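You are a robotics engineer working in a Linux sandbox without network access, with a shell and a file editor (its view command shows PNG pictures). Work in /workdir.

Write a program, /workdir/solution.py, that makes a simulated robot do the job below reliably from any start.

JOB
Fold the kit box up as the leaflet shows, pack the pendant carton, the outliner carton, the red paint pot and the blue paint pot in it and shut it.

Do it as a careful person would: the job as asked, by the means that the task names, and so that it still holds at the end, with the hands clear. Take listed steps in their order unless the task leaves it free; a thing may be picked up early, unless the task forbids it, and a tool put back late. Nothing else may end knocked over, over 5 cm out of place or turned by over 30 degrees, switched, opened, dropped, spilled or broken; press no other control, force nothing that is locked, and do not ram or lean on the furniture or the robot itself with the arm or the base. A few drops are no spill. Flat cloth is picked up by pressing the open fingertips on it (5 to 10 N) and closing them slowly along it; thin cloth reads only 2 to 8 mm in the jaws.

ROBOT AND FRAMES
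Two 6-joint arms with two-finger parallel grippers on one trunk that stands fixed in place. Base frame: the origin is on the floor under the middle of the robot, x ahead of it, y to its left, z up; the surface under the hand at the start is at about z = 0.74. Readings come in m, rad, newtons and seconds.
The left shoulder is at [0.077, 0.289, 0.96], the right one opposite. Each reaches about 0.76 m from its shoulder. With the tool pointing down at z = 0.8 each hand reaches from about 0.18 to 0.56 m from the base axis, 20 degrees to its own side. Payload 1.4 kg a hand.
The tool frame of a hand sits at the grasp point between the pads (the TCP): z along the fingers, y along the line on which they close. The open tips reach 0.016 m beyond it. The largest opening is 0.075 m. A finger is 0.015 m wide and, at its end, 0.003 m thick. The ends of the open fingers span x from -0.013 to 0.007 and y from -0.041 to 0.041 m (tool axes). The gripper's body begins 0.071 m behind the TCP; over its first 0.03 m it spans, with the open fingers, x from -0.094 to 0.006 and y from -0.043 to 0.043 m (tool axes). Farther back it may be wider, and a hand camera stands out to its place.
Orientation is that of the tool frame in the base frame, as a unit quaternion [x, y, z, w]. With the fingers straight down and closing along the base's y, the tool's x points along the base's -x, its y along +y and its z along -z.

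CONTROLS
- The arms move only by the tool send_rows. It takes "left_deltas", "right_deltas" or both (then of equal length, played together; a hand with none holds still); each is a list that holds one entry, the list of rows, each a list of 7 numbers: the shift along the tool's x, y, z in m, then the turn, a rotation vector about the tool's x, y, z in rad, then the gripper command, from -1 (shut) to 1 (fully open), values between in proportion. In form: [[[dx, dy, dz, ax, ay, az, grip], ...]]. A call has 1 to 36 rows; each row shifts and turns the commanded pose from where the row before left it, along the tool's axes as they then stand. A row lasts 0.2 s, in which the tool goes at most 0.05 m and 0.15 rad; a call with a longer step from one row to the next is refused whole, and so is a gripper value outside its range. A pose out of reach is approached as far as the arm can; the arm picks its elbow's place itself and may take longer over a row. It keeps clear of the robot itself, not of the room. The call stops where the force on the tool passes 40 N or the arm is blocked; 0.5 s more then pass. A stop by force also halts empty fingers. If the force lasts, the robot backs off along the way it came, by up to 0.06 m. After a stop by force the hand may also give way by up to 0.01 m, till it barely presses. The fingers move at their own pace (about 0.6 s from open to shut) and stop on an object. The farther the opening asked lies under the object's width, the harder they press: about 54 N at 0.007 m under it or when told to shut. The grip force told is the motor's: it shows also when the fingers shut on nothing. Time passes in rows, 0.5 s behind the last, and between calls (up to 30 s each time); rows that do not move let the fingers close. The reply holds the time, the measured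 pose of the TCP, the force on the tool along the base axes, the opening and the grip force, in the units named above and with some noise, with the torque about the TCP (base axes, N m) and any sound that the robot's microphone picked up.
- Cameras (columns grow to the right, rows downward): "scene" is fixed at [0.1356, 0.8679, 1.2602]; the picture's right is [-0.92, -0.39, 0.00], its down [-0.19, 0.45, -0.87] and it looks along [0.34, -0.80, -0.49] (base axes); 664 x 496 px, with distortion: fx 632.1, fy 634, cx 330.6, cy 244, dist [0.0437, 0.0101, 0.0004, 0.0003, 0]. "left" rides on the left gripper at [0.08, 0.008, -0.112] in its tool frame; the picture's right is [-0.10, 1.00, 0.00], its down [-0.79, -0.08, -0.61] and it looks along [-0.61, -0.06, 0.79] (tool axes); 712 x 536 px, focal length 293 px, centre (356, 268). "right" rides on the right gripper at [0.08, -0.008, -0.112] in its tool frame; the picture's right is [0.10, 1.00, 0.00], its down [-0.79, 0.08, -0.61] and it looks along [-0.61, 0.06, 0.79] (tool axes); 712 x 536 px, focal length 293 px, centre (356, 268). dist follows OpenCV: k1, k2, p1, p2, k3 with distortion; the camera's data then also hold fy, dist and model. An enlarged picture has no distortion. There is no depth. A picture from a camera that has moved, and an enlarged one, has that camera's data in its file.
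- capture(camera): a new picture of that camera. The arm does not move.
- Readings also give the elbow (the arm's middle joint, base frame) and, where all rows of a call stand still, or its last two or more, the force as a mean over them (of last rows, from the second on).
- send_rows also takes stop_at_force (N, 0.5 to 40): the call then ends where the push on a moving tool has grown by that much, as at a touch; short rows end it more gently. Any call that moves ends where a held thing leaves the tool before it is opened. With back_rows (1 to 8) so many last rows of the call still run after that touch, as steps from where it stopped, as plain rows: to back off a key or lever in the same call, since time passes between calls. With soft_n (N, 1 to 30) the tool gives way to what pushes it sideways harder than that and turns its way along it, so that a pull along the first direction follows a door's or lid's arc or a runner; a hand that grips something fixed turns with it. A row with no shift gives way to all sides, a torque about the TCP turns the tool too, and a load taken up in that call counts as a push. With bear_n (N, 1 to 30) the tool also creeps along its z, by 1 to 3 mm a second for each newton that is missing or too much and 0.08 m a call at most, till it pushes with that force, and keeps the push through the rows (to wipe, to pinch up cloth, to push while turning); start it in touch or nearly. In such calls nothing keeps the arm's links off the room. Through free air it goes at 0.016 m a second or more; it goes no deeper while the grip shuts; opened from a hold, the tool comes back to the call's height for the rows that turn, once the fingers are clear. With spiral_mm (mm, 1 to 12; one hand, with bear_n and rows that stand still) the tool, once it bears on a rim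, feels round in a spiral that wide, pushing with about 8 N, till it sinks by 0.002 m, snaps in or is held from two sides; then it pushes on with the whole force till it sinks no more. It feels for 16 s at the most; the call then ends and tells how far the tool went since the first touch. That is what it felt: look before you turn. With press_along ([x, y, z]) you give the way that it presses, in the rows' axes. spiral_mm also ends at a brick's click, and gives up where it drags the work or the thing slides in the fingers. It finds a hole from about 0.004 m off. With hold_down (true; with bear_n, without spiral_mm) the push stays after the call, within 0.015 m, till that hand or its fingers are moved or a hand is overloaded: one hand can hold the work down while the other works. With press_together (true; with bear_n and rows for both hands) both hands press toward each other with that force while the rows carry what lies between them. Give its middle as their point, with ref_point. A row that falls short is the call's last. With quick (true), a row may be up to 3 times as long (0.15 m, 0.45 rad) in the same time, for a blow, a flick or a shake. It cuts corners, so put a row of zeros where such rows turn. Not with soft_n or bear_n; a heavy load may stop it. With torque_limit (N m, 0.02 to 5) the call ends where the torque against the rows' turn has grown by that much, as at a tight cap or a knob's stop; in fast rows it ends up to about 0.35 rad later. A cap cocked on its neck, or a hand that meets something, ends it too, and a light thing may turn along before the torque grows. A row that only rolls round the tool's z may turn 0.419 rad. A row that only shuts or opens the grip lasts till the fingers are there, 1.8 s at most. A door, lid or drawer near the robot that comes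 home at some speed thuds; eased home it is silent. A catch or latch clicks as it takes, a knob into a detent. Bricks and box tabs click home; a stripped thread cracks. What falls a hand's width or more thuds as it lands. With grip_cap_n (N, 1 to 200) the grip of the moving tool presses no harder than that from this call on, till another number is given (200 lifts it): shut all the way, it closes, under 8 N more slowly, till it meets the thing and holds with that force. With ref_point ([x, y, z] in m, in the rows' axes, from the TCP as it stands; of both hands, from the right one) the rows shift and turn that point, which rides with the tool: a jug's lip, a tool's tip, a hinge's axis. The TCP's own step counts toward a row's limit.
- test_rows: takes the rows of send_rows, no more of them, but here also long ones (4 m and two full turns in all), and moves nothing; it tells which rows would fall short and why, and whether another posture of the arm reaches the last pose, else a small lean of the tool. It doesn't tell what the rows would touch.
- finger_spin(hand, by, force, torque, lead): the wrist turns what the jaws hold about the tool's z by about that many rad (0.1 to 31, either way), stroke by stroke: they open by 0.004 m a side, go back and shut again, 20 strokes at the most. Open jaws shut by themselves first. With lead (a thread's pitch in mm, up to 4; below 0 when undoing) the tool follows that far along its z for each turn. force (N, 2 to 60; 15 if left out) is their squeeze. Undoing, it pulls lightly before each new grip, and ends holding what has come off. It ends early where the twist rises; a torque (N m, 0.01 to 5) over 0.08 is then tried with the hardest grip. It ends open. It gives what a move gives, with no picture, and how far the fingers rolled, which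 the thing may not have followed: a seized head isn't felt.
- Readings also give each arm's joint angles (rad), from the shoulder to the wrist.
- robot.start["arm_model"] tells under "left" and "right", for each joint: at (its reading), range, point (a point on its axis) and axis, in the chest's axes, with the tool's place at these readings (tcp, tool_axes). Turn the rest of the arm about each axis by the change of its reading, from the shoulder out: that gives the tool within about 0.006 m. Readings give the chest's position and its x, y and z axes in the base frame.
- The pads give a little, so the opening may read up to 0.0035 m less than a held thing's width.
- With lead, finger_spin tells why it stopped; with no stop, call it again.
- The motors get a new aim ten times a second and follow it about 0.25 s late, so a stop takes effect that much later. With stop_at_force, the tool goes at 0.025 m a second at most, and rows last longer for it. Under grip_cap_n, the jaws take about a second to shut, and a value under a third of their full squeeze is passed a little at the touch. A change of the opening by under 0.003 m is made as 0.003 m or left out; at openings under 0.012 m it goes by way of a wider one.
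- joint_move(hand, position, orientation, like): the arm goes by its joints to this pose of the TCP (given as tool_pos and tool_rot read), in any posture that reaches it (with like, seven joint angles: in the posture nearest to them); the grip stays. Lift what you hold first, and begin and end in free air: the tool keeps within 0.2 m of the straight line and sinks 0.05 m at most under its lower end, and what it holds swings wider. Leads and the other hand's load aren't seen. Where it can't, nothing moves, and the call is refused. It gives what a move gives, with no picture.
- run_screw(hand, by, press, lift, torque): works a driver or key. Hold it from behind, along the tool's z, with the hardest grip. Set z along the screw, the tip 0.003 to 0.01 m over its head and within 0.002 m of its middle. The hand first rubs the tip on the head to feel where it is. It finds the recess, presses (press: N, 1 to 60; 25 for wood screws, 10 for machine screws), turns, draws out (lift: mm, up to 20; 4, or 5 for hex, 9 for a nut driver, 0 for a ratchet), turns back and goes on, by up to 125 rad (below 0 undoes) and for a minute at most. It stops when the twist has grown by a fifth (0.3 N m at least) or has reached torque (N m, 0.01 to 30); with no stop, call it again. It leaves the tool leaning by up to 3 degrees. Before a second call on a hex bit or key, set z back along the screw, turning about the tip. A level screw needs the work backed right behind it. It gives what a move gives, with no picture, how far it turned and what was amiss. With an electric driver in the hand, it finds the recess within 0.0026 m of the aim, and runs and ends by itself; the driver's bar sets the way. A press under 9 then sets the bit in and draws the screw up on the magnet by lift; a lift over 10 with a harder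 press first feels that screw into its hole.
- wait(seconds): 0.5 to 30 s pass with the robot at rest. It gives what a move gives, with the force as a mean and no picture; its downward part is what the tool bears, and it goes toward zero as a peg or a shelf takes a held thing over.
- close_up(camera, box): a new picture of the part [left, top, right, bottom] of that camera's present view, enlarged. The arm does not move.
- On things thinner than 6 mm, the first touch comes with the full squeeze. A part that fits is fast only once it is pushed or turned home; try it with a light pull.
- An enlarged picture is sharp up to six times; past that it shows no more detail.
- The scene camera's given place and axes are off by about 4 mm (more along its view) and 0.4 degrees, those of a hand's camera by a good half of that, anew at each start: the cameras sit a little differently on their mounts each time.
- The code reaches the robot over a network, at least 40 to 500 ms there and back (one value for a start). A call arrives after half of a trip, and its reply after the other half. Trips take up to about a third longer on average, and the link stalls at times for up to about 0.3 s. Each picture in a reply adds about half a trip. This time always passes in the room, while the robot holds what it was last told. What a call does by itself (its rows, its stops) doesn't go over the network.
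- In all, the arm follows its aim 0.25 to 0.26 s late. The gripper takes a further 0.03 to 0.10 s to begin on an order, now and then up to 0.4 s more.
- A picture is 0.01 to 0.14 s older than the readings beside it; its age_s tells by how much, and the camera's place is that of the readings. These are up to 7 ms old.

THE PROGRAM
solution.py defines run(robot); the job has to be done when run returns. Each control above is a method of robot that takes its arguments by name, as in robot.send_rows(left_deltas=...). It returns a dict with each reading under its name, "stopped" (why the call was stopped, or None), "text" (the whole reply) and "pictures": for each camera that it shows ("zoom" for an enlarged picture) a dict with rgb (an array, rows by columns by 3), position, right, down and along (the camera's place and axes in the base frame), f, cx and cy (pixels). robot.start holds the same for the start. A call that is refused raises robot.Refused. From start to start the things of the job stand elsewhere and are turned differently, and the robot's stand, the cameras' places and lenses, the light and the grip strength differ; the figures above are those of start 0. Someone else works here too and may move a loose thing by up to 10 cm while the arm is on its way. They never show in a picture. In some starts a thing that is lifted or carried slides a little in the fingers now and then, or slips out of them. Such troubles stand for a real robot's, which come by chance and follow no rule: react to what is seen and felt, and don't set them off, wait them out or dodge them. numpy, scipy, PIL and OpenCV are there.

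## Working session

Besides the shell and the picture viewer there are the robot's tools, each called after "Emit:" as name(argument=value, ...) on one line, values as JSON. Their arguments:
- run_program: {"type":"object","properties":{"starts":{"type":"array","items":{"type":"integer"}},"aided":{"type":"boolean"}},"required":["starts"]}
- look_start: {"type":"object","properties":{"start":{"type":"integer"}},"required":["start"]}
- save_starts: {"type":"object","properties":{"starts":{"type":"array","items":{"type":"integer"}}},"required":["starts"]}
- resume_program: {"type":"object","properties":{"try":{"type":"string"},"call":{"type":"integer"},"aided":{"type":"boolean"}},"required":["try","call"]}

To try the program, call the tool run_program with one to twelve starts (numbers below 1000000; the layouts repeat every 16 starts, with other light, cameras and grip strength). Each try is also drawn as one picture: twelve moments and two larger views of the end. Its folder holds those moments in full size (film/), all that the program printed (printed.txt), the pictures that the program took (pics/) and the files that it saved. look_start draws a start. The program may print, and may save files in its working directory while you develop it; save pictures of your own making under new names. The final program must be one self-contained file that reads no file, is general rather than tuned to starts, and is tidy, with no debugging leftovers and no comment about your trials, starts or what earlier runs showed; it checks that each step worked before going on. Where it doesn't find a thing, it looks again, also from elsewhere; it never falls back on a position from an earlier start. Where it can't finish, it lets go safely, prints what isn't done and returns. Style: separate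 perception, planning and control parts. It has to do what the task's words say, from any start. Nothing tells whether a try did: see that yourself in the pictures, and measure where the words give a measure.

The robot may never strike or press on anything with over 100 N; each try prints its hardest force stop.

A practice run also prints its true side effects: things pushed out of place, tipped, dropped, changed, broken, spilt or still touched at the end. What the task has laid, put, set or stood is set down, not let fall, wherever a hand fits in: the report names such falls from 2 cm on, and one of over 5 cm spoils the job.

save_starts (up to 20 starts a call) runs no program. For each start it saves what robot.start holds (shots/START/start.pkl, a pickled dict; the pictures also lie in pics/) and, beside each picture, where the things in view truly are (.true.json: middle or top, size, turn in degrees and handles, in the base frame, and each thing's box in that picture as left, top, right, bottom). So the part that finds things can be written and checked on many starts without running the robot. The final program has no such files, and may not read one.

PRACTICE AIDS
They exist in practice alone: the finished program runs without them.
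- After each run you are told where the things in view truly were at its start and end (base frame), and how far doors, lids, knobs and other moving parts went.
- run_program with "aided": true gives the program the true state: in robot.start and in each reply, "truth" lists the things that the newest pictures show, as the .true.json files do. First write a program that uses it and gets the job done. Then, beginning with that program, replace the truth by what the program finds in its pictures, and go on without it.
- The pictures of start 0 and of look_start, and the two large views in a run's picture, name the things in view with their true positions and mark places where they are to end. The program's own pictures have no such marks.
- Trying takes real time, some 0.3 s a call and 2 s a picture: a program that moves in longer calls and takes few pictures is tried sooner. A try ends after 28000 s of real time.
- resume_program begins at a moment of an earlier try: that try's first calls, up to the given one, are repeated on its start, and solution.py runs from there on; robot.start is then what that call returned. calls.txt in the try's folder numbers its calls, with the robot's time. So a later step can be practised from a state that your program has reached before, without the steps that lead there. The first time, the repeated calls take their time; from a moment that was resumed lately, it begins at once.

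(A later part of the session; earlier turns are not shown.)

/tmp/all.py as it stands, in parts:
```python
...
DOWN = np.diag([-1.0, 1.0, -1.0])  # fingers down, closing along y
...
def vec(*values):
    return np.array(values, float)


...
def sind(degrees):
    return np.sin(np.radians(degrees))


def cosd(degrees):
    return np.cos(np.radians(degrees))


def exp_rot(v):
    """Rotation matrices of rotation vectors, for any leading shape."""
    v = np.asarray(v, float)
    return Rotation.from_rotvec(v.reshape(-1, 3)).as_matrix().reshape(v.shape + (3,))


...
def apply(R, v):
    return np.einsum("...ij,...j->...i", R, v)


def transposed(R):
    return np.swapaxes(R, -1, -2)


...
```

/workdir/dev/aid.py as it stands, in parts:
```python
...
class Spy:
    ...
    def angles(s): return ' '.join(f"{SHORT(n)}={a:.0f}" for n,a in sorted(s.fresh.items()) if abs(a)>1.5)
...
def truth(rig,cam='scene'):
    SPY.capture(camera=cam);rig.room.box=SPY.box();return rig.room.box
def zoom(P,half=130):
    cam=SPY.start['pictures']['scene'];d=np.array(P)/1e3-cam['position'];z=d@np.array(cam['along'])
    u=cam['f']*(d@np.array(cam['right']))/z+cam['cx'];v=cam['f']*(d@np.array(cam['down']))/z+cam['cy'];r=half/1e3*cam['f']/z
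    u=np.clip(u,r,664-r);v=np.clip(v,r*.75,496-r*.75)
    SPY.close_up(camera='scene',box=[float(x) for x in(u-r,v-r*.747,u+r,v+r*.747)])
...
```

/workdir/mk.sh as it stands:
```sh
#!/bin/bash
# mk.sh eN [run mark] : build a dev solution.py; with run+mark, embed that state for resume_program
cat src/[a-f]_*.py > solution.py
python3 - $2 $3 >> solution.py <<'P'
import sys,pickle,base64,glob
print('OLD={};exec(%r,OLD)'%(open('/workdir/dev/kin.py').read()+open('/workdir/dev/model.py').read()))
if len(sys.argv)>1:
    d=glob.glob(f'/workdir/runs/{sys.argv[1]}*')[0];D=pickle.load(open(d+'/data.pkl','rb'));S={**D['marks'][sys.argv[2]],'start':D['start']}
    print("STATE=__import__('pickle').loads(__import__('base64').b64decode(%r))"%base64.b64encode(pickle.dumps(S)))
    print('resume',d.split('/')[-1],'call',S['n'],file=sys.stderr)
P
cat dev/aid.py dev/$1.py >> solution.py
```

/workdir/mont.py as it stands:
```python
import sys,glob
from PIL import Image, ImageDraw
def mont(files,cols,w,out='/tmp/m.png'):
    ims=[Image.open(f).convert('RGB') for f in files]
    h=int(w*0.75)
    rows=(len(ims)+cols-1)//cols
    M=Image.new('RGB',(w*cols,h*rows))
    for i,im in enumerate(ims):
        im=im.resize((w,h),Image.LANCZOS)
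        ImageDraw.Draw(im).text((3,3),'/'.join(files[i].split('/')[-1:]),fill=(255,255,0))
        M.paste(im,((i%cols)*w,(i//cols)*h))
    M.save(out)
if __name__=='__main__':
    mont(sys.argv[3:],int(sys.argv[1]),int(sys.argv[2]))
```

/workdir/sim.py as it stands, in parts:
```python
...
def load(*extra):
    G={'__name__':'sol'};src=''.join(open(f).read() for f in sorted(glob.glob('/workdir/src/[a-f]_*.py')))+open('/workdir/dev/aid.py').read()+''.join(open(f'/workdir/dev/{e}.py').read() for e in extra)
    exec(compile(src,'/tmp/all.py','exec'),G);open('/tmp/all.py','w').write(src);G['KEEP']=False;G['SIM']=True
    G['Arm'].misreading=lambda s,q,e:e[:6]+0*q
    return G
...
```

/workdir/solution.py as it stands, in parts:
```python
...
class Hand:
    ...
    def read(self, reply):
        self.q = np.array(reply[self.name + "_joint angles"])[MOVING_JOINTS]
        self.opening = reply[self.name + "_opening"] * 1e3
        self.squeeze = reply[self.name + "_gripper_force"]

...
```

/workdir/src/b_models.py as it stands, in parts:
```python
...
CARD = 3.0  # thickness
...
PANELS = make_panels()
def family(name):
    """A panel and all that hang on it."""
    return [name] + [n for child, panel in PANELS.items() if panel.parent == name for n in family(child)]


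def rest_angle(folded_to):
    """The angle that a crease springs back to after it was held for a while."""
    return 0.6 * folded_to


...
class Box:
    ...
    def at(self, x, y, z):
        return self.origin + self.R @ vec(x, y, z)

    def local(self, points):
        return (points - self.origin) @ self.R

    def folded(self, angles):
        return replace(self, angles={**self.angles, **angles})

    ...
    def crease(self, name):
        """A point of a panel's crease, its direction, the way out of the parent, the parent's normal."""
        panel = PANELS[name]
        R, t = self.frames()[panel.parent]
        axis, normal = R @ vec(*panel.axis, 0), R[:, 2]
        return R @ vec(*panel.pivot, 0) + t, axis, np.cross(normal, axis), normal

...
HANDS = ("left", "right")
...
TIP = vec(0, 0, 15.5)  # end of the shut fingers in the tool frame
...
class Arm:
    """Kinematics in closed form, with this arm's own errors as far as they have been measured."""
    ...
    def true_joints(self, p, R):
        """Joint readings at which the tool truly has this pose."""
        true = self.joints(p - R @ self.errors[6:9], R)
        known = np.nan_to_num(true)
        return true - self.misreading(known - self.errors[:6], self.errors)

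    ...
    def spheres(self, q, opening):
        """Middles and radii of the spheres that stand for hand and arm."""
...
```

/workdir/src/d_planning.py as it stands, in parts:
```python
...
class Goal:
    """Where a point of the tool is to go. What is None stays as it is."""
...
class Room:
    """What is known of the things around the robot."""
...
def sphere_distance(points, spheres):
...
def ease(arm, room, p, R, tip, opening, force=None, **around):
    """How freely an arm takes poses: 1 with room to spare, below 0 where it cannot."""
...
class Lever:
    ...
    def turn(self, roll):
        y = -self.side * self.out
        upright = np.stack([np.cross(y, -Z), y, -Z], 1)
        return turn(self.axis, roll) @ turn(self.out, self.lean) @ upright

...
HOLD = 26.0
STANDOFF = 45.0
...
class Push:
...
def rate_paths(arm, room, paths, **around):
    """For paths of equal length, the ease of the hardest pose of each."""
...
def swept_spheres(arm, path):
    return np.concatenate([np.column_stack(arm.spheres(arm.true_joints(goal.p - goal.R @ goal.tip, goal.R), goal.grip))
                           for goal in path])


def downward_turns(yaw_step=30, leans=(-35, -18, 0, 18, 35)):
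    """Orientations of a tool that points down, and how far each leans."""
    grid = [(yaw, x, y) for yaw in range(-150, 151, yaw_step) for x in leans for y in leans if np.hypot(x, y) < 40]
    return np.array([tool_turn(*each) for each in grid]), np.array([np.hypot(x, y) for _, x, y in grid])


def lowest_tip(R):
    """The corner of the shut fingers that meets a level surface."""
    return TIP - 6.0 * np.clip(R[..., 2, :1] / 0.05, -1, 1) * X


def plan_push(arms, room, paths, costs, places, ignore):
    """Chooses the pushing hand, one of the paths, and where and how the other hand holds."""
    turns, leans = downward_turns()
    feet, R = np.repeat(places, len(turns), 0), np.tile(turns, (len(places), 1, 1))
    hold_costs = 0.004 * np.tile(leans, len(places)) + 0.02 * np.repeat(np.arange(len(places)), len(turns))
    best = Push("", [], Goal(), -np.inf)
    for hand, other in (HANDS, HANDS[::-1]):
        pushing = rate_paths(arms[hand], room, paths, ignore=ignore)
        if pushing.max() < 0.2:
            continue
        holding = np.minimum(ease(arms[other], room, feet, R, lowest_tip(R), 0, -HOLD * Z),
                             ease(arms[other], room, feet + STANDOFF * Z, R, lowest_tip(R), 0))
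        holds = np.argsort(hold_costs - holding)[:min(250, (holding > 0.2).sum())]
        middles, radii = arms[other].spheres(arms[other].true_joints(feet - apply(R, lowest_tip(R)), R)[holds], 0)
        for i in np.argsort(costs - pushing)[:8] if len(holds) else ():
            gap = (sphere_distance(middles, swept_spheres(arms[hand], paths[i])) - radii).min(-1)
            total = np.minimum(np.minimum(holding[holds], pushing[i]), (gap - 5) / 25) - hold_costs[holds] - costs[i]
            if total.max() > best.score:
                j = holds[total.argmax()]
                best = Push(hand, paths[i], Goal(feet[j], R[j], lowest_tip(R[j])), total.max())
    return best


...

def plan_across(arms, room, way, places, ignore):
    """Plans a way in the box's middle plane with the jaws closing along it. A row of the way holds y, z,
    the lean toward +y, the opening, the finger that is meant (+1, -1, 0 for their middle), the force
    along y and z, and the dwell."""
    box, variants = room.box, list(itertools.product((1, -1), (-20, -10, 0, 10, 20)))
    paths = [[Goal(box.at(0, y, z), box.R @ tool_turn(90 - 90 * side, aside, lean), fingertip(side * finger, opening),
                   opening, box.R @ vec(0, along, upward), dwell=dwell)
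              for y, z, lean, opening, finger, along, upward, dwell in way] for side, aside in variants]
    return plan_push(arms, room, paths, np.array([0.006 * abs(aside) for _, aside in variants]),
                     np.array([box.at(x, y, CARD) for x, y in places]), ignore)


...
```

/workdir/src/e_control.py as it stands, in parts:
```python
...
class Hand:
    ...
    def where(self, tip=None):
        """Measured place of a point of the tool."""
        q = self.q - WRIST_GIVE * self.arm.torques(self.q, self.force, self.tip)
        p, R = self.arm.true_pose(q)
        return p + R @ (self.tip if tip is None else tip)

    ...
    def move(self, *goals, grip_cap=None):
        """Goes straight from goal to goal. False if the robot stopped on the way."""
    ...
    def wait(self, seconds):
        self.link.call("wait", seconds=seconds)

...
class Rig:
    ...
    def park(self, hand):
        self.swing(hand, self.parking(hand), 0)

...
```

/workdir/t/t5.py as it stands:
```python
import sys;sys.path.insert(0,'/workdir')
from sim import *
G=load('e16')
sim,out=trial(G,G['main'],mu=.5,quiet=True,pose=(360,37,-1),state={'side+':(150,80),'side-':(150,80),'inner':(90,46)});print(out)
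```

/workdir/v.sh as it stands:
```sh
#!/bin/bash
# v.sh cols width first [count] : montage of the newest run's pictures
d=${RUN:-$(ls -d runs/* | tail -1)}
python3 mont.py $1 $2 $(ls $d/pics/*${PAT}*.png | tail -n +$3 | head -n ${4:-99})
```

View /workdir/start0/pics/000_scene.png

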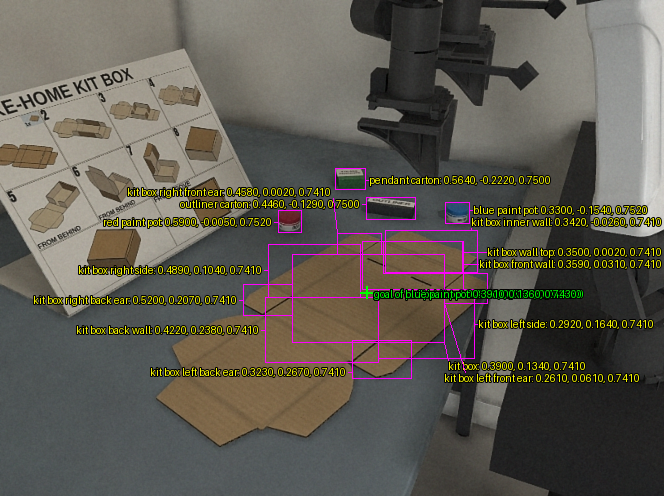

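```bash
cd /workdir && git init -q 2>/dev/null; printf 'runs/\nshots/\nstart0/\nstart*/\n__pycache__\n' > .gitignore; git add -A >/dev/null 2>&1; git commit -qm "state before DP" ; python3 - <<'E'
import re
s=open('src/d_planning.py').read()
a=s.index('def plan_push(');b=s.index('def plan_across(')
new='''def plan_hold(arm, room, places):
    """The ways in which a hand can press on one of the places, the best first, with their spheres."""
    turns, leans = downward_turns()
    feet, R = np.repeat(places, len(turns), 0), np.tile(turns, (len(places), 1, 1))
    costs = 0.004 * np.tile(leans, len(places)) + 0.02 * np.repeat(np.arange(len(places)), len(turns))
    scores = np.minimum(ease(arm, room, feet, R, lowest_tip(R), 0, -HOLD * Z),
                        ease(arm, room, feet + STANDOFF * Z, R, lowest_tip(R), 0))
    order = np.argsort(costs - scores)[:min(250, (scores > 0.2).sum())]
    middles, radii = arm.spheres(arm.true_joints(feet - apply(R, lowest_tip(R)), R)[order], 0)

    def best(other_spheres, limit):
        if not len(order):
            return Goal(), -np.inf
        gap = (sphere_distance(middles, other_spheres) - radii).min(-1)
        total = np.minimum(np.minimum(scores[order], limit), (gap - 5) / 25) - costs[order]
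        i = order[total.argmax()]
        return Goal(feet[i], R[i], lowest_tip(R[i])), total.max()

    return best


def plan_push(arms, room, paths, costs, places, ignore):
    """Chooses the pushing hand, one of the paths, and where and how the other hand holds."""
    best = Push("", [], Goal(), -np.inf)
    for hand, other in (HANDS, HANDS[::-1]):
        pushing = rate_paths(arms[hand], room, paths, ignore=ignore)
        if pushing.max() < 0.2:
            continue
        hold = plan_hold(arms[other], room, places)
        for i in np.argsort(costs - pushing)[:8]:
            if pushing[i] > 0:
                holder, score = hold(swept_spheres(arms[hand], paths[i]), pushing[i])
                if score - costs[i] > best.score:
                    best = Push(hand, paths[i], holder, score - costs[i])
    return best


def overhang(turns, direction, height):
    """How far the shut fingers, at a height over their tips, are ahead of them in a level direction."""
    def ahead(up):
        half, back = np.interp(up, (0, 25, 48, 72), (3, 6, 14, 23)), -7 - up * 0.93
        return (way @ np.array([(x, y, TIP[2] - up) for x in (6, back) for y in (half, -half)]).T).max(1)

    way = transposed(turns) @ direction
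    return ahead(height) - ahead(0)


@dataclass
class Stroke:
    """A goal for the shut fingertips, with what their shafts should keep to."""
    goal: Goal
    facing: np.ndarray = None  # level direction in which the card stands
    edge: float = 0.0  # height of the card's edge over the tips
    allowed: float = 0.0  # overhang that does no harm
    weight: float = 0.01  # cost of each mm more


def cheapest_chain(costs, steps):
    """One column of costs for each row, such that the costs and the steps between them are least."""
    total, links = costs[0], []
    for row in costs[1:]:
        options = total[:, None] + steps
        links.append(options.argmin(0))
        total = options.min(0) + row
    chain = [total.argmin()]
    for link in links[::-1]:
        chain.append(link[chain[-1]])
    return chain[::-1]


def plan_strokes(arms, room, strokes, places, ignore):
    """Chooses the pushing hand, its orientation at each stroke, and where and how the other hand holds."""
    turns, leans = downward_turns(15, (-30, -20, -10, 0, 10, 20, 30))
    quaternions = Rotation.from_matrix(turns).as_quat()
    apart = np.degrees(2 * np.arccos(np.clip(np.abs(quaternions @ quaternions.T), 0, 1)))
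    yaw = np.repeat(np.arange(-150, 151, 15), len(turns) // 21)
    steps = np.where((apart < 35) & (np.abs(yaw - yaw[:, None]) < 50), 0.004 * apart + 0.03 * (apart > 1), np.inf)
    points, costs = [], []
    for stroke in strokes:
        over = 0 * leans if stroke.facing is None else overhang(turns, stroke.facing, stroke.edge)
        points.append(stroke.goal.p - np.maximum(over, 0)[:, None] * (0 * X if stroke.facing is None else stroke.facing))
        costs.append(0.002 * leans + stroke.weight * np.maximum(over - stroke.allowed, 0) * (stroke.facing is not None))
    points, costs, rows = np.array(points), np.array(costs), np.arange(len(strokes))
    best = Push("", [], Goal(), -np.inf)
    for hand, other in (HANDS, HANDS[::-1]):
        free = np.array([ease(arms[hand], room, p, turns, TIP, 0, ignore=ignore) for p in points])
        if free.max(1).min() < 0.2:
            continue
        hold, eased = plan_hold(arms[other], room, places), free
        for _ in range(2):
            chain = cheapest_chain(costs + 1.5 * (1 - eased) ** 2 + 9 * (eased < 0.15), steps)
            path = [replace(stroke.goal, p=p[j], R=turns[j], tip=TIP, grip=0.0)
                    for stroke, p, j in zip(strokes, points, chain)]
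            if free[rows, chain].min() < 0:
                break
            holder, score = hold(swept_spheres(arms[hand], path), free[rows, chain].min())
            score -= costs[rows, chain].max()
            if score > best.score:
                best = Push(hand, path, holder, score)
            if holder.p is None or score > 0.55:
                break
            grown = swept_spheres(arms[other], [replace(holder, grip=0.0)]) + (0, 0, 0, 15)
            eased = np.array([ease(arms[hand], room, p, turns, TIP, 0, ignore=ignore, others=grown) for p in points])
    return best


def plan_ear(arms, room, name):
    """A fingertip sweeps the ear round its crease. It pushes low, or it would fold the side instead. At the
    front, where the ear has to stay square, it folds farther, waits, and then rights the side again."""
    box, side, end = room.box, 1 if name[-1] == "+" else -1, 1 if name.startswith("back") else -1
    edge = 76.5 + 53 * cosd(box.angles["side" + name[-1]])

    def stroke(x, y, z, angle=None, push=0.0, allowed=0.0, weight=0.01, dwell=0.0):
        facing = None if angle is None else box.R @ vec(-side * cosd(angle), -end * sind(angle), 0)
        goal = Goal(box.at(side * x, end * y, z), dwell=dwell, force=push * facing if push else 0 * X)
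        return Stroke(goal, facing, max(53 - z, 0), allowed, weight)

    def sweep(angle, push=1.0, dwell=0.0):
        early = angle < 60
        return stroke(80 - 39 * sind(angle) + 5 * cosd(angle), 78 + 36 * cosd(angle) + 5 * sind(angle),
                      min(10 + angle / 8, 20), angle, push, -3 if early else 8, 0.04 if early else 0.015, dwell)

    way = [stroke(edge + 20, 118, 85), stroke(edge + 20, 118, 10, 0), stroke(84, 118, 10, 0, 0.7, -3, 0.04)]
    way += [sweep(angle) for angle in (25, 50, 75, 100, 120, 135)]
    if end < 0:
        way += [sweep(152, dwell=12), sweep(120, 0)]
    way += [sweep(85 if end < 0 else 80, 0), stroke(34, 96, 45), stroke(34, 96, 100)]
    if end < 0:
        way += [stroke(116, 60, 100), stroke(112, 60, 42, 0, 0, 8), stroke(95, 60, 42, 0, 0, 8),
                stroke(80, 60, 42, 0, 1.2, 8), stroke(102, 60, 46, 0, 0, 8), stroke(102, 60, 100)]
    places = [box.at(x, end * y, CARD) for y in (-40, -70, -108) for x in (0, -side * 35, side * 35)]
    return plan_strokes(arms, room, way, np.array(places), [name])


def plan_fold(arms, room, name, depth, place, last, dwell, places):
    """A fingertip takes the raised edge of a panel whose parent lies on the table, and pushes it over."""
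    pivot, _, out, _ = room.box.crease(name)
    pivot = pivot + place * room.box.R[:, :2] @ np.abs(PANELS[name].axis)
    first = room.box.angles[name]

    def tip(angle):
        under = np.clip((100 - angle) / 30, 0, 1)  # the edge rests on the finger's shaft, later the tip on the face
        radius = depth - 13 * (1 - under)
        return (pivot + (radius * cosd(angle) + 4 * sind(angle)) * out
                + max(radius * sind(angle) - 2 * cosd(angle) * (1 - under) - 14 * under, 2) * Z)

    def stroke(p, angle, push=0.0, dwell=0.0):
        goal = Goal(p, force=push * (cosd(angle) * Z - sind(angle) * out), dwell=dwell)
        return Stroke(goal, -out, 14, np.interp(angle, (15, 50, 100), (-8, -2, 10)), np.interp(angle, (50, 100), (0.06, 0.01)))

    start, back = tip(first) + 16 * out - min(6, (tip(first) - pivot)[2] - 2) * Z, rest_angle(last)
    way = [Stroke(Goal(start * (1, 1, 0) + (pivot[2] + depth + 35) * Z)), stroke(start, first)]
    way += [stroke(tip(angle), angle, min(4.0, 1 + (angle - first) / 15), dwell * (angle == last))
            for angle in np.linspace(first, last, int((last - first) / 17) + 2)[1:]]
    way += [stroke(tip((last + back) / 2), last), stroke(tip(back) + 14 * out, last),
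            Stroke(Goal(tip(back) + 18 * out + 55 * Z))]
    return plan_strokes(arms, room, way, np.array([room.box.at(x, y, CARD) for x, y in places]), family(name))


'''
open('src/d_planning.py','w').write(s[:a]+new+s[b:])
E
cat > t/s1.py <<'E'
import sys;sys.path.insert(0,'/workdir')
from sim import *
from multiprocessing import Pool
G=load();globals().update({k:v for k,v in G.items() if k[0]!='_' and k not in('load','run')})
st=pickle.load(open('/workdir/shots/9/start.pkl','rb'));A={h:Arm(h,st) for h in HANDS}
def box(x,y,yaw,ang): return Box(turn(Z,yaw),vec(x,y,740)).folded(ang)
def f(c):
    name,x,y,yaw=c
    return plan_ear(A,Room(box(x,y,yaw,{'side+':78,'side-':78,'inner':46})),name).score
def desc(R):
    z=-R[:,2];L=exp_rot(np.cross(Z,z)/max(np.linalg.norm(np.cross(Z,z)),1e-9)*np.arccos(np.clip(z[2],-1,1)));Y0=L.T@R@DOWN.T
    return '(%.0f %.0f,%.0f)'%(np.degrees(np.arctan2(Y0[1,0],Y0[0,0])),*np.degrees(np.arcsin(z[:2])))
if __name__=='__main__':
  for x in (360,400):
    for name in('front ear-','front ear+','back ear-','back ear+'):
        t=time.time();B=box(x,37,0,{'side+':78,'side-':78,'inner':46});p=plan_ear(A,Room(B),name)
        print(x,name,p.hand,'%.2f'%p.score,'%.1fs'%(time.time()-t),*[desc(g.R) for g in p.path],'hold',B.local(p.holder.p),desc(p.holder.R))
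E
python3 t/s1.py
```

```text
360 front ear- right 0.67 3.7s (105 -10,-0) (105 -10,-0) (105 -20,-10) (120 -10,-30) (120 -10,-30) (90 -19,-29) (60 -10,-30) (30 -10,-10) (0 -0,-0) (0 -0,-0) (0 -0,-0) (0 -0,-0) (0 -0,-0) (0 -0,-0) (0 -0,-0) (0 -0,-0) (0 -0,-0) (0 -0,-0) (0 -0,-0) (0 -0,-0) hold [  0. 108.   3.] (30 -0,-0)
360 front ear+ right 0.65 3.5s (-45 -0,-0) (-45 10,-0) (-45 10,-0) (-45 10,-0) (-45 10,-0) (-60 -0,-0) (-60 -0,-0) (-60 -0,-0) (-60 -0,-0) (-60 -10,-0) (-60 -0,-0) (-60 -0,-0) (-60 -0,-0) (-60 -0,-0) (-60 -0,-0) (-60 -0,-0) (-60 -0,-0) (-60 -0,-0) (-60 -0,-0) (-60 -0,-0) hold [  0. 108.   3.] (30 -0,-0)
360 back ear- left 0.48 3.8s (90 -10,20) (90 -10,20) (90 -10,20) (90 -10,20) (90 -10,20) (75 -0,-0) (75 -0,-0) (75 -0,-0) (75 -0,-0) (75 -0,-0) (75 -0,-0) (75 -0,-0) hold [  0. -40.   3.] (30 -0,-18)
360 back ear+ left 0.81 1.6s (30 10,10) (30 10,10) (30 10,10) (30 10,10) (30 10,10) (60 -0,-0) (60 -0,-0) (60 -0,-0) (60 -0,-0) (60 -0,-0) (60 -0,-0) (60 -0,-0) hold [ -35. -108.    3.] (-30 -0,-0)
400 front ear- right 0.50 7.2s (-60 -20,-0) (-60 -20,-0) (-60 -30,-0) (-60 -30,-0) (-60 -30,-0) (-60 -0,-0) (-60 -0,-0) (-60 -0,-0) (-60 -0,-0) (-60 -0,-0) (-60 -0,-0) (-60 -0,-0) (-60 -0,-0) (-60 -0,-0) (-60 -0,-0) (-60 -0,-0) (-60 -0,-0) (-60 -0,-0) (-60 -0,-0) (-60 -0,-0) hold [ 0. 40.  3.] (-30 -0,18)
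400 front ear+ right 0.52 3.1s (-60 -0,-0) (-60 -0,-0) (-60 10,-10) (-60 10,-10) (-60 10,-10) (-75 -0,-0) (-75 -0,-0) (-75 -0,-0) (-75 -0,-0) (-75 -0,-0) (-75 -0,-0) (-75 -0,-0) (-75 -0,-0) (-75 -0,-0) (-75 -10,-0) (-75 -10,-0) (-75 -10,-0) (-75 -10,-0) (-75 -10,-0) (-75 -10,-0) hold [-35. 108.   3.] (60 -0,-0)
400 back ear- left 0.80 1.0s (75 -30,-0) (75 -30,-0) (75 -30,-0) (75 -30,-0) (75 -30,-0) (75 -0,-0) (75 -0,-0) (75 -0,-0) (75 -0,-0) (75 -0,-0) (75 -0,-0) (75 -0,-0) hold [  0. -40.   3.] (30 -0,-18)
400 back ear+ left 0.81 0.7s (30 -0,-0) (30 -0,-0) (30 10,-0) (45 10,-0) (45 10,-0) (60 -0,-0) (60 -0,-0) (60 -0,-0) (60 -0,-0) (60 -0,-0) (60 -0,-0) (60 -0,-0) hold [ -35. -108.    3.] (-30 -0,-0)bash: git: command not found
```

```bash
cd /workdir && mkdir -p bak && cp -r src bak/src_$(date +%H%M) && time python3 t/t5.py; cat dev/e16.py | tail -5; ./mk.sh e16 027 knee
```

```text
plan left 0.79 x[-0.5 -0.9  0. ] z[ 0.  0. -1.] hold [ -35. -108.    3.] x[-0.9  0.5  0. ] z[ 0.  0. -1.]
be+=72 inner=42 s+=75 s-=76
plan left 0.53 x[-0.2 -1.   0. ] z[ 0.  0. -1.] hold [  0. -40.   3.] x[-0.9 -0.5 -0.2] z[-0.   0.3 -1. ]
be+=70 be-=72 inner=41 s+=73 s-=78
plan right 0.66 x[-0.5  0.9  0. ] z[ 0.  0. -1.] hold [  0. 108.   3.] x[-0.8 -0.5 -0.3] z[ 0.3  0.  -1. ]
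be+=69 be-=70 fe+=83 inner=40 s+=80 s-=74
plan right 0.66 x[ 0.5 -0.9  0. ] z[ 0.  0. -1.] hold [  0. 108.   3.] x[-0.9 -0.5  0.2] z[ 0.  -0.3 -1. ]
be+=67 be-=68 fe+=82 fe-=86 inner=40 s+=75 s-=80
mark ears 94 t=137
plan right 0.55 x[-0.9 -0.  -0.3] z[ 0.3 -0.1 -0.9] hold [-30.  25.   3.] x[-0.9  0.4 -0.3] z[ 0.  -0.6 -0.8]
be+=67 be-=67 front=41 fe+=84 fe-=85 inner=46 s+=73 s-=76
mark raised 118 t=171
plan right 0.94 x[-1.  0.  0.] z[ 0.  0. -1.] hold [  0. 108.   3.] x[-0.5 -0.9  0. ] z[ 0.  0. -1.]
w 8.2 f 54.0
w 8.2 f 54.0
mark pinched 138 t=199
None
    pu=Pushing(rig,plan);pu.begin();pu.follow(plan.path[1:]);h=pu.hand;print('w %.1f f %.1f'%(h.opening,h.squeeze))
    h.move(Goal(),grip_cap=200);watch_push(pu,plan.path[-1]);print('w %.1f f %.1f'%(h.opening,h.squeeze))
    pu.end();SPY.mark('pinched');return pu
def main(rig):
    ears(rig);front(rig);roll(rig)
real	0m32.117s
user	0m37.985s
sys	0m0.636s
resume 027_start9 call 188
```

Emit:
resume_program(try="027_start9", call=188, aided=true)

```text
start 9: the program ran to its end; ended at 638 s after 181 calls; force stops 0; side effects: kit box front is still touched; kit box inner is still touched; picture: runs/028_start9/film.png
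truly, at the start (base frame, m): kit box middle [0.352, 0.036, 0.741], turned 2.0 degrees; pendant carton middle [0.513, -0.124, 0.75], turned -108.0 degrees; kit box inside top [0.352, 0.038, 0.743], turned 2.0 degrees; outliner carton middle [0.46, -0.248, 0.75], turned 120.0 degrees; red paint pot middle [0.482, -0.34, 0.752], turned 46.0 degrees; blue paint pot middle [0.301, -0.224, 0.752], turned -71.0 degrees; kit box left side middle [0.249, 0.033, 0.741], turned to -0.0 degrees (shut 90.0, open 0.0); kit box left front ear middle [0.252, -0.075, 0.741], turned to -0.0 degrees (shut 90.0, open 0.0); kit box front wall middle [0.355, -0.072, 0.741], turned to -0.0 degrees (shut 90.0, open 0.0); kit box left back ear middle [0.246, 0.14, 0.741], turned to 0.0 degrees (shut 90.0, open 0.0); kit box back wall middle [0.348, 0.144, 0.741], turned to -0.0 degrees (shut 90.0, open 0.0); kit box wall top middle [0.356, -0.102, 0.741], turned to -0.0 degrees (shut 90.0, open 0.0); kit box inner wall middle [0.357, -0.132, 0.741], turned to -0.0 degrees (shut 90.0, open 0.0); kit box right side middle [0.455, 0.039, 0.741], turned to -0.0 degrees (shut 90.0, open 0.0); kit box right front ear middle [0.458, -0.068, 0.741], turned to -0.0 degrees (shut 90.0, open 0.0); kit box right back ear middle [0.451, 0.147, 0.741], turned to 0.0 degrees (shut 90.0, open 0.0)
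truly, at the end (base frame, m): kit box middle [0.346, 0.034, 0.742], turned 1.0 degrees; pendant carton middle [0.513, -0.124, 0.75], turned -108.0 degrees; kit box inside top [0.346, 0.036, 0.744], turned 1.0 degrees; outliner carton middle [0.46, -0.248, 0.75], turned 120.0 degrees; blue paint pot middle [0.301, -0.224, 0.752], turned -71.0 degrees; kit box wall top middle [0.348, -0.045, 0.797], turned to 51.4 degrees (shut 90.0, open 0.0); kit box inner wall middle [0.348, -0.04, 0.773], turned to 124.3 degrees (shut 90.0, open 0.0); kit box front wall middle [0.348, -0.048, 0.768], turned to 90.6 degrees (shut 90.0, open 0.0); kit box left front ear middle [0.299, -0.046, 0.769], turned to 90.0 degrees (shut 90.0, open 0.0); kit box right front ear middle [0.396, -0.044, 0.769], turned to 90.0 degrees (shut 90.0, open 0.0); kit box left back ear middle [0.294, 0.12, 0.771], turned to 71.5 degrees (shut 90.0, open 0.0); kit box right back ear middle [0.395, 0.125, 0.771], turned to 65.3 degrees (shut 90.0, open 0.0); kit box back wall middle [0.344, 0.142, 0.743], turned to -1.1 degrees (shut 90.0, open 0.0); kit box left side middle [0.268, 0.032, 0.769], turned to 87.2 degrees (shut 90.0, open 0.0); kit box right side middle [0.424, 0.035, 0.769], turned to 87.2 degrees (shut 90.0, open 0.0); kit box lid middle [0.342, 0.245, 0.743], turned to -0.1 degrees (shut 90.0, open 0.0)
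truly, parts that move: kit box left side turns from 90 (shut) to 0 (open) degrees: -0 at the start, -0 to 135.3 on the way, 87.2 at the end; kit box left front ear turns from 90 (shut) to 0 (open) degrees: -0 at the start, -1.8 to 148.7 on the way, 90 at the end; kit box front wall turns from 90 (shut) to 0 (open) degrees: -0 at the start, -0.3 to 91.8 on the way, 90.6 at the end; kit box left back ear turns from 90 (shut) to 0 (open) degrees: 0 at the start, -1.8 to 137.7 on the way, 71.5 at the end; kit box back wall turns from 90 (shut) to 0 (open) degrees: -0 at the start, -1.1 to 4.2 on the way, -1.1 at the end; kit box wall top turns from 90 (shut) to 0 (open) degrees: -0 at the start, -0.5 to 51.4 on the way, 51.4 at the end; kit box inner wall turns from 90 (shut) to 0 (open) degrees: -0 at the start, -0 to 124.3 on the way, 124.3 at the end; kit box right side turns from 90 (shut) to 0 (open) degrees: -0 at the start, -0 to 131.9 on the way, 87.2 at the end
op=6 inner=75 fe+=83 fe-=89 s+=79 s-=81
  [   0 -138   39] e [2 2 3] F [0 0 2] sl [1 1] [ 0 -1] front=21 top=6 inner=66 fe+=83 fe-=89 s+=79 s-=81
  [   0 -130   53] e [2 2 1] F [0 1 2] sl [1 1] [ 0 -1] front=36 top=5 inner=56 fe+=83 fe-=89 s+=79 s-=81
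  [   0 -119   65] e [2 3 1] F [0 1 2] sl [1 1] [ 0 -1] front=51 top=3 inner=46 fe+=83 fe-=89 s+=79 s-=81
  [   0 -106   75] e [2 3 0] F [0 1 0] sl [1 1] [ 0 -1] front=65 top=1 inner=38 fe+=83 fe-=89 s+=79 s-=81
  [  0 -93  79] e [ 1  1 -1] F [0 1 0] sl [1 1] [ 0 -1] front=74 top=0 inner=33 fe+=85 fe-=89 s+=78 s-=81
  [   0 -123   65] e [ 3  0 -1] F [-1  0  1] sl [1 1] [ 0 -1] front=48 top=0 inner=46 fe+=84 fe-=89 s+=78 s-=81
  [   0 -123   65] e [ 2  1 -1] F [-1  0  2] sl [1 1] [ 0 -1] front=40 top=0 inner=46 fe+=84 fe-=89 s+=78 s-=81
  [   0 -118  123] e [-1  3 -1] F [ 0 -1  1] sl [1 1] [ 0 -1] front=40 top=0 inner=46 fe+=84 fe-=89 s+=78 s-=81
be+=65 be-=72 front=40 fe+=84 fe-=89 inner=46 s+=78 s-=81
mark raised 335 t=600
plan right 0.94 x[-1. -0.  0.] z[-0.  0. -1.] hold [  0. 108.   3.] x[-0.5 -0.9  0. ] z[ 0.  0. -1.]
  [   0 -147   75] e [-1  2  0] F [ 0 -1  0] sl [0 1] [0 0] front=40 top=0 inner=46 fe+=84 fe-=89 s+=78 s-=81
  [   0 -114   85] e [-3  3  1] F [0 0 1] sl [0 0] [0 0] front=54 top=2 inner=50 fe+=84 fe-=89 s+=78 s-=81
  [  0 -87  91] e [-2  1 -1] F [ 0 -1  1] sl [0 0] [0 0] front=65 top=3 inner=56 fe+=84 fe-=89 s+=78 s-=81
  [  0 -64  89] e [-1 -2 -1] F [0 0 0] sl [0 0] [0 0] front=75 top=4 inner=61 fe+=85 fe-=89 s+=78 s-=81
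  [  0 -52  84] e [-1 -2 -3] F [0 0 0] sl [0 0] [0 0] front=82 top=5 inner=65 fe+=87 fe-=89 s-=81
  [  0 -46  73] e [-1 -1 -2] F [ 1  0 -1] sl [0 0] [0 0] front=84 top=7 inner=76 fe+=88 fe-=89 s-=81
  [  0 -44  62] e [-1  1  1] F [ 1 -1 -1] sl [0 0] [0 0] front=86 top=8 inner=83 fe+=91 fe-=89 s-=81
  [  0 -46  50] e [-1  8  8] F [ 1 -1 -6] sl [0 1] [0 0] front=91 top=8 inner=86 fe+=98 fe-=97 s-=81
  [  0 -54  38] e [ 1 14 17] F [  2  -2 -10] sl [-1  1] [0 0] front=92 top=9 inner=89 fe+=99 fe-=100 s-=80
  [  0 -65  31] e [ 1 21 20] F [  2  -3 -15] sl [-1  0] [0 0] front=91 top=4 inner=99 fe+=96 fe-=97 s-=82
  [  0 -78  15] e [ 0 13 22] F [  1   0 -11] sl [-1  1] [0 0] front=90 top=12 inner=113 fe+=90 fe-=90 s-=83
  [  0 -78  15] e [-1 13 21] F [  1   0 -10] sl [-1  1] [0 0] front=90 top=12 inner=116 fe+=90 fe-=90 s-=83
w 34.5 f 8.0
  [  0 -78  15] e [-1 10 20] F [ 1  0 -9] sl [-1  1] [0 0] front=90 top=21 inner=118 fe+=90 fe-=90 s-=84
w 26.4 f 41.5
mark pinched 369 t=638
```

```bash
cd /workdir && head -48 runs/028_start9/printed.txt; ls runs/028_start9/pics | wc -l; N=$(ls runs/028_start9/pics/*.png | wc -l); ./v.sh 4 400 $((N-15)) 16
```

```text
plan left 0.73 x[-0.7 -0.7  0. ] z[ 0.  0. -1.] hold [-35. -70.   3.] x[-0.9  0.5  0. ] z[ 0.  0. -1.]
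be+=66 inner=46 s+=77 s-=80
plan left 0.32 x[-0.5 -0.9  0. ] z[ 0.  0. -1.] hold [ -0. -40.   3.] x[-0.9 -0.5 -0.2] z[ 0.   0.3 -1. ]
  [-116  118   10] e [-7  3 -1] F [ 2 -7 -7] sl [0 0] [0 0] be-=-1 s-=80
  [-89 118  10] e [2 0 3] F [ 3 -6 -5] sl [0 0] [0 0] be-=1 s-=80
  [-68 113  13] e [-1 -2 -1] F [ 2 -3 -4] sl [0 0] [0 0] be-=16 s-=88
  [-53 105  16] e [-10   4  -4] F [ 3 -6 -6] sl [-1  0] [0 0] be-=27 s-=89
  [-45  96  19] e [ 9 -9  1] F [ 0 -1 -2] sl [-1  0] [0 0] be-=91 s-=86
  [-40  79  20] e [-2  0 -1] F [ 1 -1 -3] sl [-1  0] [0 0] be-=106 s-=83
  [-44  64  20] e [-2  0  0] F [ 0 -1 -1] sl [-1  0] [0 0] be-=126 s-=76
  [-48  57  20] e [-2  2 -1] F [ 0 -1 -2] sl [-1  0] [0 0] be-=138 s-=74
  [-43  93  20] e [-3  3 -2] F [ 1 -1 -1] sl [0 0] [0 0] be-=87 s-=74
  [-34  96  45] e [-5  2 -3] F [1 0 1] sl [0 0] [0 0] be-=80 s-=74
  [-34  96 100] e [-2  3 -6] F [0 0 1] sl [0 0] [0 0] be-=72 s-=74
be+=66 be-=72 inner=46 s+=77 s-=74
plan right 0.46 x[-0.5  0.9  0. ] z[ 0.  0. -1.] hold [  0. 108.   3.] x[-0.9 -0.5  0.2] z[-0.  -0.3 -1. ]
be+=65 be-=72 fe+=83 inner=46 s+=79 s-=74
plan right 0.53 x[-0. -1.  0.] z[ 0.  0. -1.] hold [  0. 108.   3.] x[-0.9 -0.5  0.2] z[-0.  -0.3 -1. ]
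be+=65 be-=72 fe-=89 inner=46 s+=79 s-=81
mark ears 296 t=542
plan right 0.54 x[-0.9 -0.  -0.3] z[ 0.3 -0.1 -0.9] hold [-30.  25.   3.] x[-0.9  0.4 -0.3] z[-0.  -0.6 -0.8]
  [   0 -198   13] e [-2  3 -2] F [-1 -2  3] sl [1 0] [ 0 -1] front=0 top=-0 inner=46 fe+=83 fe-=89 s+=79 s-=81
  [   0 -174   13] e [-2  2  0] F [-1 -1  1] sl [1 0] [ 0 -1] front=0 top=-0 inner=46 fe+=83 fe-=89 s+=79 s-=81
  [   0 -152   21] e [ 0  1 -1] F [-1 -2  2] sl [1 0] [ 0 -1] front=0 top=0 inner=46 fe+=83 fe-=89 s+=79 s-=81
  [   0 -152   21] e [ 1  1 -1] F [-1 -3  4] sl [1 0] [ 0 -1] front=1 top=2 inner=50 fe+=83 fe-=89 s+=79 s-=81
  [   0 -141   26] e [3 1 3] F [0 0 0] sl [1 1] [ 0 -1] front=8 top=6 inner=75 fe+=83 fe-=89 s+=79 s-=81
  [   0 -138   39] e [2 2 3] F [0 0 2] sl [1 1] [ 0 -1] front=21 top=6 inner=66 fe+=83 fe-=89 s+=79 s-=81
  [   0 -130   53] e [2 2 1] F [0 1 2] sl [1 1] [ 0 -1] front=36 top=5 inner=56 fe+=83 fe-=89 s+=79 s-=81
  [   0 -119   65] e [2 3 1] F [0 1 2] sl [1 1] [ 0 -1] front=51 top=3 inner=46 fe+=83 fe-=89 s+=79 s-=81
  [   0 -106   75] e [2 3 0] F [0 1 0] sl [1 1] [ 0 -1] front=65 top=1 inner=38 fe+=83 fe-=89 s+=79 s-=81
  [  0 -93  79] e [ 1  1 -1] F [0 1 0] sl [1 1] [ 0 -1] front=74 top=0 inner=33 fe+=85 fe-=89 s+=78 s-=81
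  [   0 -123   65] e [ 3  0 -1] F [-1  0  1] sl [1 1] [ 0 -1] front=48 top=0 inner=46 fe+=84 fe-=89 s+=78 s-=81
  [   0 -123   65] e [ 2  1 -1] F [-1  0  2] sl [1 1] [ 0 -1] front=40 top=0 inner=46 fe+=84 fe-=89 s+=78 s-=81
  [   0 -118  123] e [-1  3 -1] F [ 0 -1  1] sl [1 1] [ 0 -1] front=40 top=0 inner=46 fe+=84 fe-=89 s+=78 s-=81
be+=65 be-=72 front=40 fe+=84 fe-=89 inner=46 s+=78 s-=81
mark raised 335 t=600
plan right 0.94 x[-1. -0.  0.] z[-0.  0. -1.] hold [  0. 108.   3.] x[-0.5 -0.9  0. ] z[ 0.  0. -1.]
  [   0 -147   75] e [-1  2  0] F [ 0 -1  0] sl [0 1] [0 0] front=40 top=0 inner=46 fe+=84 fe-=89 s+=78 s-=81
  [   0 -114   85] e [-3  3  1] F [0 0 1] sl [0 0] [0 0] front=54 top=2 inner=50 fe+=84 fe-=89 s+=78 s-=81
  [  0 -87  91] e [-2  1 -1] F [ 0 -1  1] sl [0 0] [0 0] front=65 top=3 inner=56 fe+=84 fe-=89 s+=78 s-=81
  [  0 -64  89] e [-1 -2 -1] F [0 0 0] sl [0 0] [0 0] front=75 top=4 inner=61 fe+=85 fe-=89 s+=78 s-=81
  [  0 -52  84] e [-1 -2 -3] F [0 0 0] sl [0 0] [0 0] front=82 top=5 inner=65 fe+=87 fe-=89 s-=81
  [  0 -46  73] e [-1 -1 -2] F [ 1  0 -1] sl [0 0] [0 0] front=84 top=7 inner=76 fe+=88 fe-=89 s-=81
  [  0 -44  62] e [-1  1  1] F [ 1 -1 -1] sl [0 0] [0 0] front=86 top=8 inner=83 fe+=91 fe-=89 s-=81
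  [  0 -46  50] e [-1  8  8] F [ 1 -1 -6] sl [0 1] [0 0] front=91 top=8 inner=86 fe+=98 fe-=97 s-=81
  [  0 -54  38] e [ 1 14 17] F [  2  -2 -10] sl [-1  1] [0 0] front=92 top=9 inner=89 fe+=99 fe-=100 s-=80
  [  0 -65  31] e [ 1 21 20] F [  2  -3 -15] sl [-1  0] [0 0] front=91 top=4 inner=99 fe+=96 fe-=97 s-=82
  [  0 -78  15] e [ 0 13 22] F [  1   0 -11] sl [-1  1] [0 0] front=90 top=12 inner=113 fe+=90 fe-=90 s-=83
98
```

View /tmp/m.png

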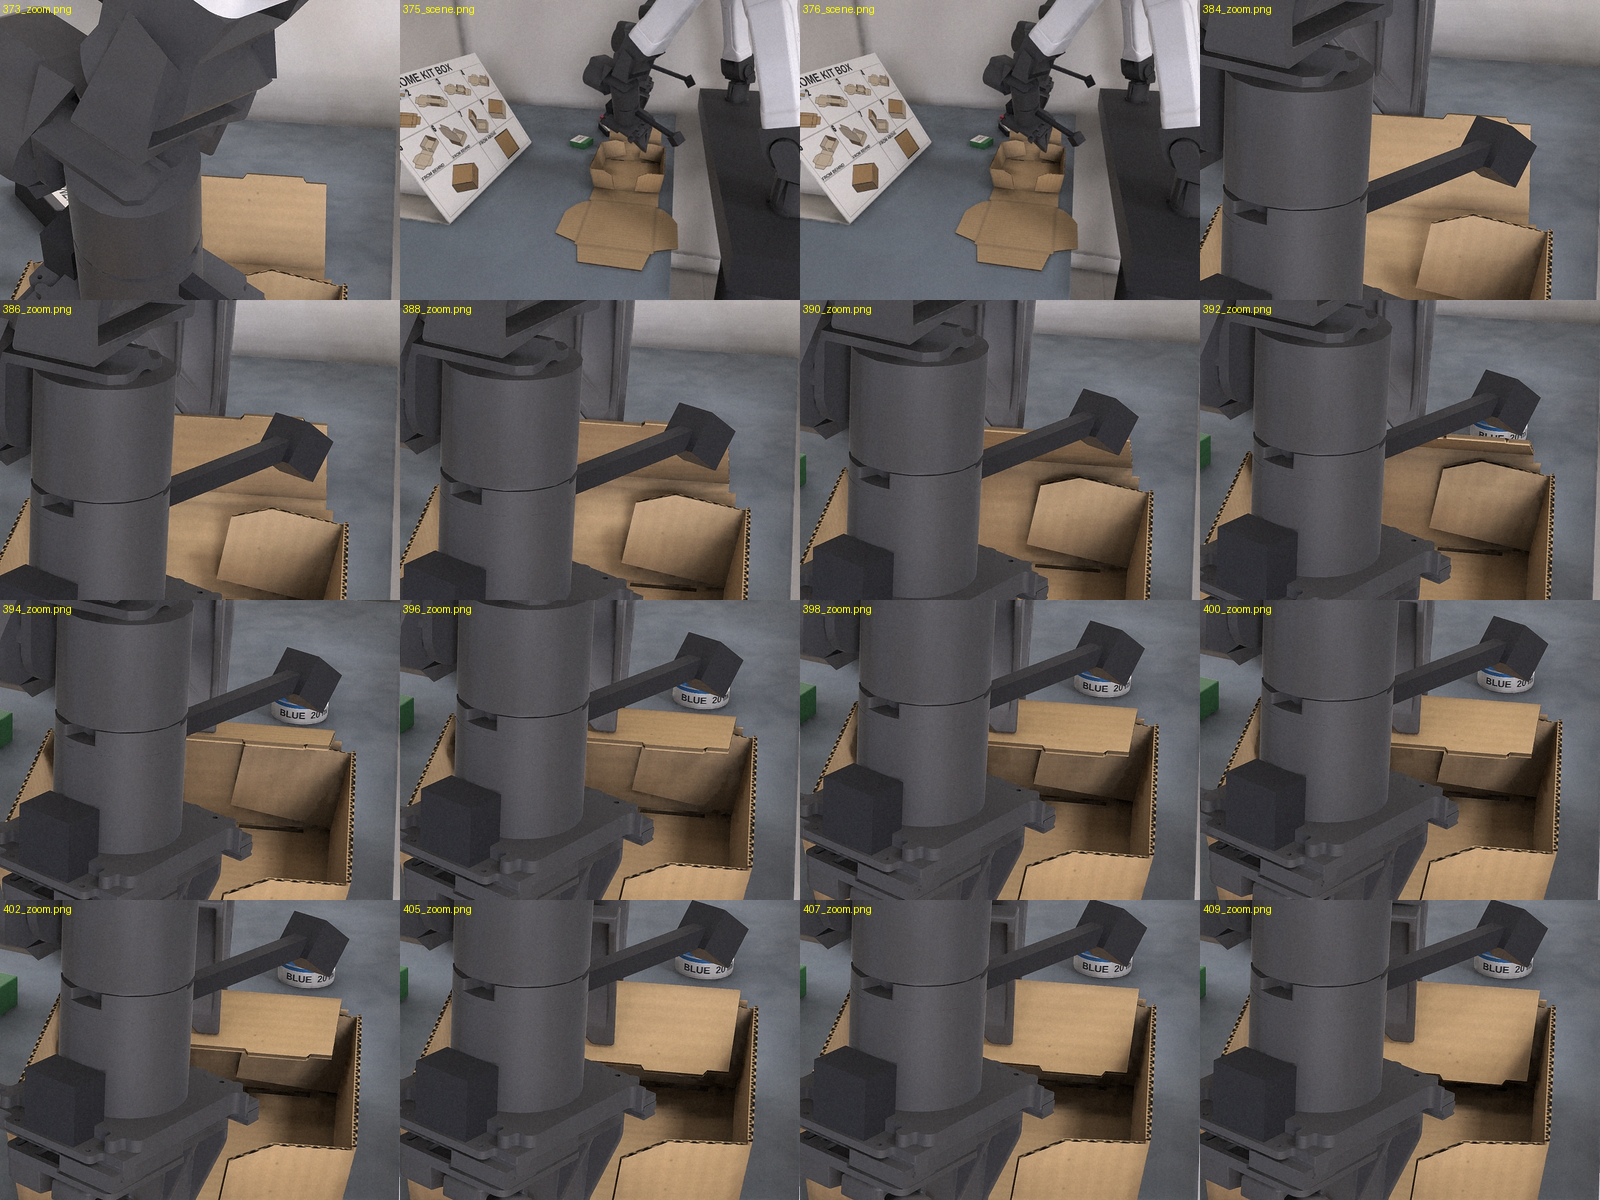

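```bash
cd /workdir && cat > dev/e17.py <<'E'
def st(rig,tag,h):
    B=truth(rig);zoom(B.at(0,-70,30),90);print(tag,'w %.1f f %.1f'%(h.opening,h.squeeze),SPY.angles())
def main(rig):
    R,L=rig.hands['right'],rig.hands['left']
    rig.park(L);R.wait(3);st(rig,'pinched',R);B=rig.room.box
    print(B.local(R.where(TIP)))
    R.force=0*X;R.trim=0*R.trim
    R.move(Goal(R.where(TIP),tip=TIP));R.wait(10);st(rig,'held',R)
    for w in (14,22,34,50):
        R.move(Goal(grip=w),Goal(),Goal());st(rig,'open %d'%w,R)
    R.move(Goal(grip=0),Goal(),Goal(),Goal(),grip_cap=200);st(rig,'shut',R)
E
./mk.sh e17 028 pinched; grep -i -E "click|sound" runs/028_start9/calls.txt | head; tail -3 runs/028_start9/calls.txt | cut -c1-300
```

```text
367 634.4 s send_rows
368 634.5 s close_up
369 638.0 s send_rowsresume 028_start9 call 369
```

Emit:
resume_program(try="028_start9", call=369, aided=true)

```text
start 9: the program ran to its end; ended at 670 s after 23 calls; force stops 0; side effects: kit box front is still touched; kit box inner is still touched; picture: runs/029_start9/film.png
truly, at the start (base frame, m): kit box middle [0.352, 0.036, 0.741], turned 2.0 degrees; pendant carton middle [0.513, -0.124, 0.75], turned -108.0 degrees; kit box inside top [0.352, 0.038, 0.743], turned 2.0 degrees; outliner carton middle [0.46, -0.248, 0.75], turned 120.0 degrees; red paint pot middle [0.482, -0.34, 0.752], turned 46.0 degrees; blue paint pot middle [0.301, -0.224, 0.752], turned -71.0 degrees; kit box left side middle [0.249, 0.033, 0.741], turned to -0.0 degrees (shut 90.0, open 0.0); kit box left front ear middle [0.252, -0.075, 0.741], turned to -0.0 degrees (shut 90.0, open 0.0); kit box front wall middle [0.355, -0.072, 0.741], turned to -0.0 degrees (shut 90.0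, open 0.0); kit box left back ear middle [0.246, 0.14, 0.741], turned to 0.0 degrees (shut 90.0, open 0.0); kit box back wall middle [0.348, 0.144, 0.741], turned to -0.0 degrees (shut 90.0, open 0.0); kit box wall top middle [0.356, -0.102, 0.741], turned to -0.0 degrees (shut 90.0, open 0.0); kit box inner wall middle [0.357, -0.132, 0.741], turned to -0.0 degrees (shut 90.0, open 0.0); kit box right side middle [0.455, 0.039, 0.741], turned to -0.0 degrees (shut 90.0, open 0.0); kit box right front ear middle [0.458, -0.068, 0.741], turned to -0.0 degrees (shut 90.0, open 0.0); kit box right back ear middle [0.451, 0.147, 0.741], turned to 0.0 degrees (shut 90.0, open 0.0)
truly, at the end (base frame, m): kit box middle [0.347, 0.036, 0.745], turned 1.0 degrees; pendant carton middle [0.513, -0.124, 0.75], turned -108.0 degrees; kit box inside top [0.347, 0.038, 0.746], turned 1.0 degrees; outliner carton middle [0.46, -0.248, 0.75], turned 120.0 degrees; blue paint pot middle [0.301, -0.224, 0.752], turned -71.0 degrees; kit box wall top middle [0.348, -0.044, 0.797], turned to 56.1 degrees (shut 90.0, open 0.0); kit box inner wall middle [0.348, -0.04, 0.773], turned to 122.8 degrees (shut 90.0, open 0.0); kit box front wall middle [0.348, -0.046, 0.769], turned to 90.6 degrees (shut 90.0, open 0.0); kit box left front ear middle [0.3, -0.043, 0.77], turned to 90.0 degrees (shut 90.0, open 0.0); kit box right front ear middle [0.396, -0.042, 0.77], turned to 90.0 degrees (shut 90.0, open 0.0); kit box left side middle [0.269, 0.034, 0.771], turned to 87.5 degrees (shut 90.0, open 0.0); kit box right side middle [0.425, 0.037, 0.771], turned to 87.5 degrees (shut 90.0, open 0.0); kit box left back ear middle [0.296, 0.122, 0.775], turned to 71.2 degrees (shut 90.0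, open 0.0); kit box right back ear middle [0.397, 0.127, 0.776], turned to 65.0 degrees (shut 90.0, open 0.0); kit box back wall middle [0.346, 0.145, 0.748], turned to -1.5 degrees (shut 90.0, open 0.0); kit box left lid wing middle [0.252, 0.25, 0.748], turned to 0.1 degrees (shut 90.0, open 0.0)
truly, parts that move: kit box left side turns from 90 (shut) to 0 (open) degrees: -0 at the start, -0 to 90.9 on the way, 87.5 at the end; kit box left front ear turns from 90 (shut) to 0 (open) degrees: -0 at the start, -1.2 to 148.7 on the way, 90 at the end; kit box front wall turns from 90 (shut) to 0 (open) degrees: -0 at the start, -0.1 to 91.8 on the way, 90.6 at the end; kit box left back ear turns from 90 (shut) to 0 (open) degrees: 0 at the start, -1.2 to 137.7 on the way, 71.2 at the end; kit box back wall turns from 90 (shut) to 0 (open) degrees: -0 at the start, -1.5 to 4.2 on the way, -1.5 at the end; kit box wall top turns from 90 (shut) to 0 (open) degrees: -0 at the start, -0.1 to 58.2 on the way, 56.1 at the end; kit box inner wall turns from 90 (shut) to 0 (open) degrees: -0 at the start, -0 to 124.2 on the way, 122.8 at the end; kit box right side turns from 90 (shut) to 0 (open) degrees: -0 at the start, -0 to 92 on the way, 87.5 at the end
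pinched w 8.1 f 39.3 be+=65 be-=72 front=90 fe+=90 fe-=90 inner=122 s+=88 s-=88 top=58
[ -1.8 -76.5  33.8]
held w 8.1 f 39.8 be+=65 be-=72 front=90 fe+=90 fe-=90 inner=121 s+=88 s-=88 top=58
open 14 w 14.7 f 3.3 be+=65 be-=71 front=90 fe+=90 fe-=90 inner=117 s+=88 s-=88 top=47
open 22 w 21.9 f 1.3 be+=65 be-=71 front=88 fe+=89 fe-=89 inner=106 s+=87 s-=87 top=44
open 34 w 34.0 f 0.5 be+=65 be-=71 front=87 fe+=89 fe-=89 inner=99 s+=87 s-=87 top=42
open 50 w 50.0 f 0.1 be+=65 be-=71 front=86 fe+=89 fe-=89 inner=92 s+=86 s-=86 top=40
shut w 8.1 f 50.2 be+=65 be-=71 front=91 fe+=90 fe-=90 inner=123 s+=88 s-=88 top=56
```

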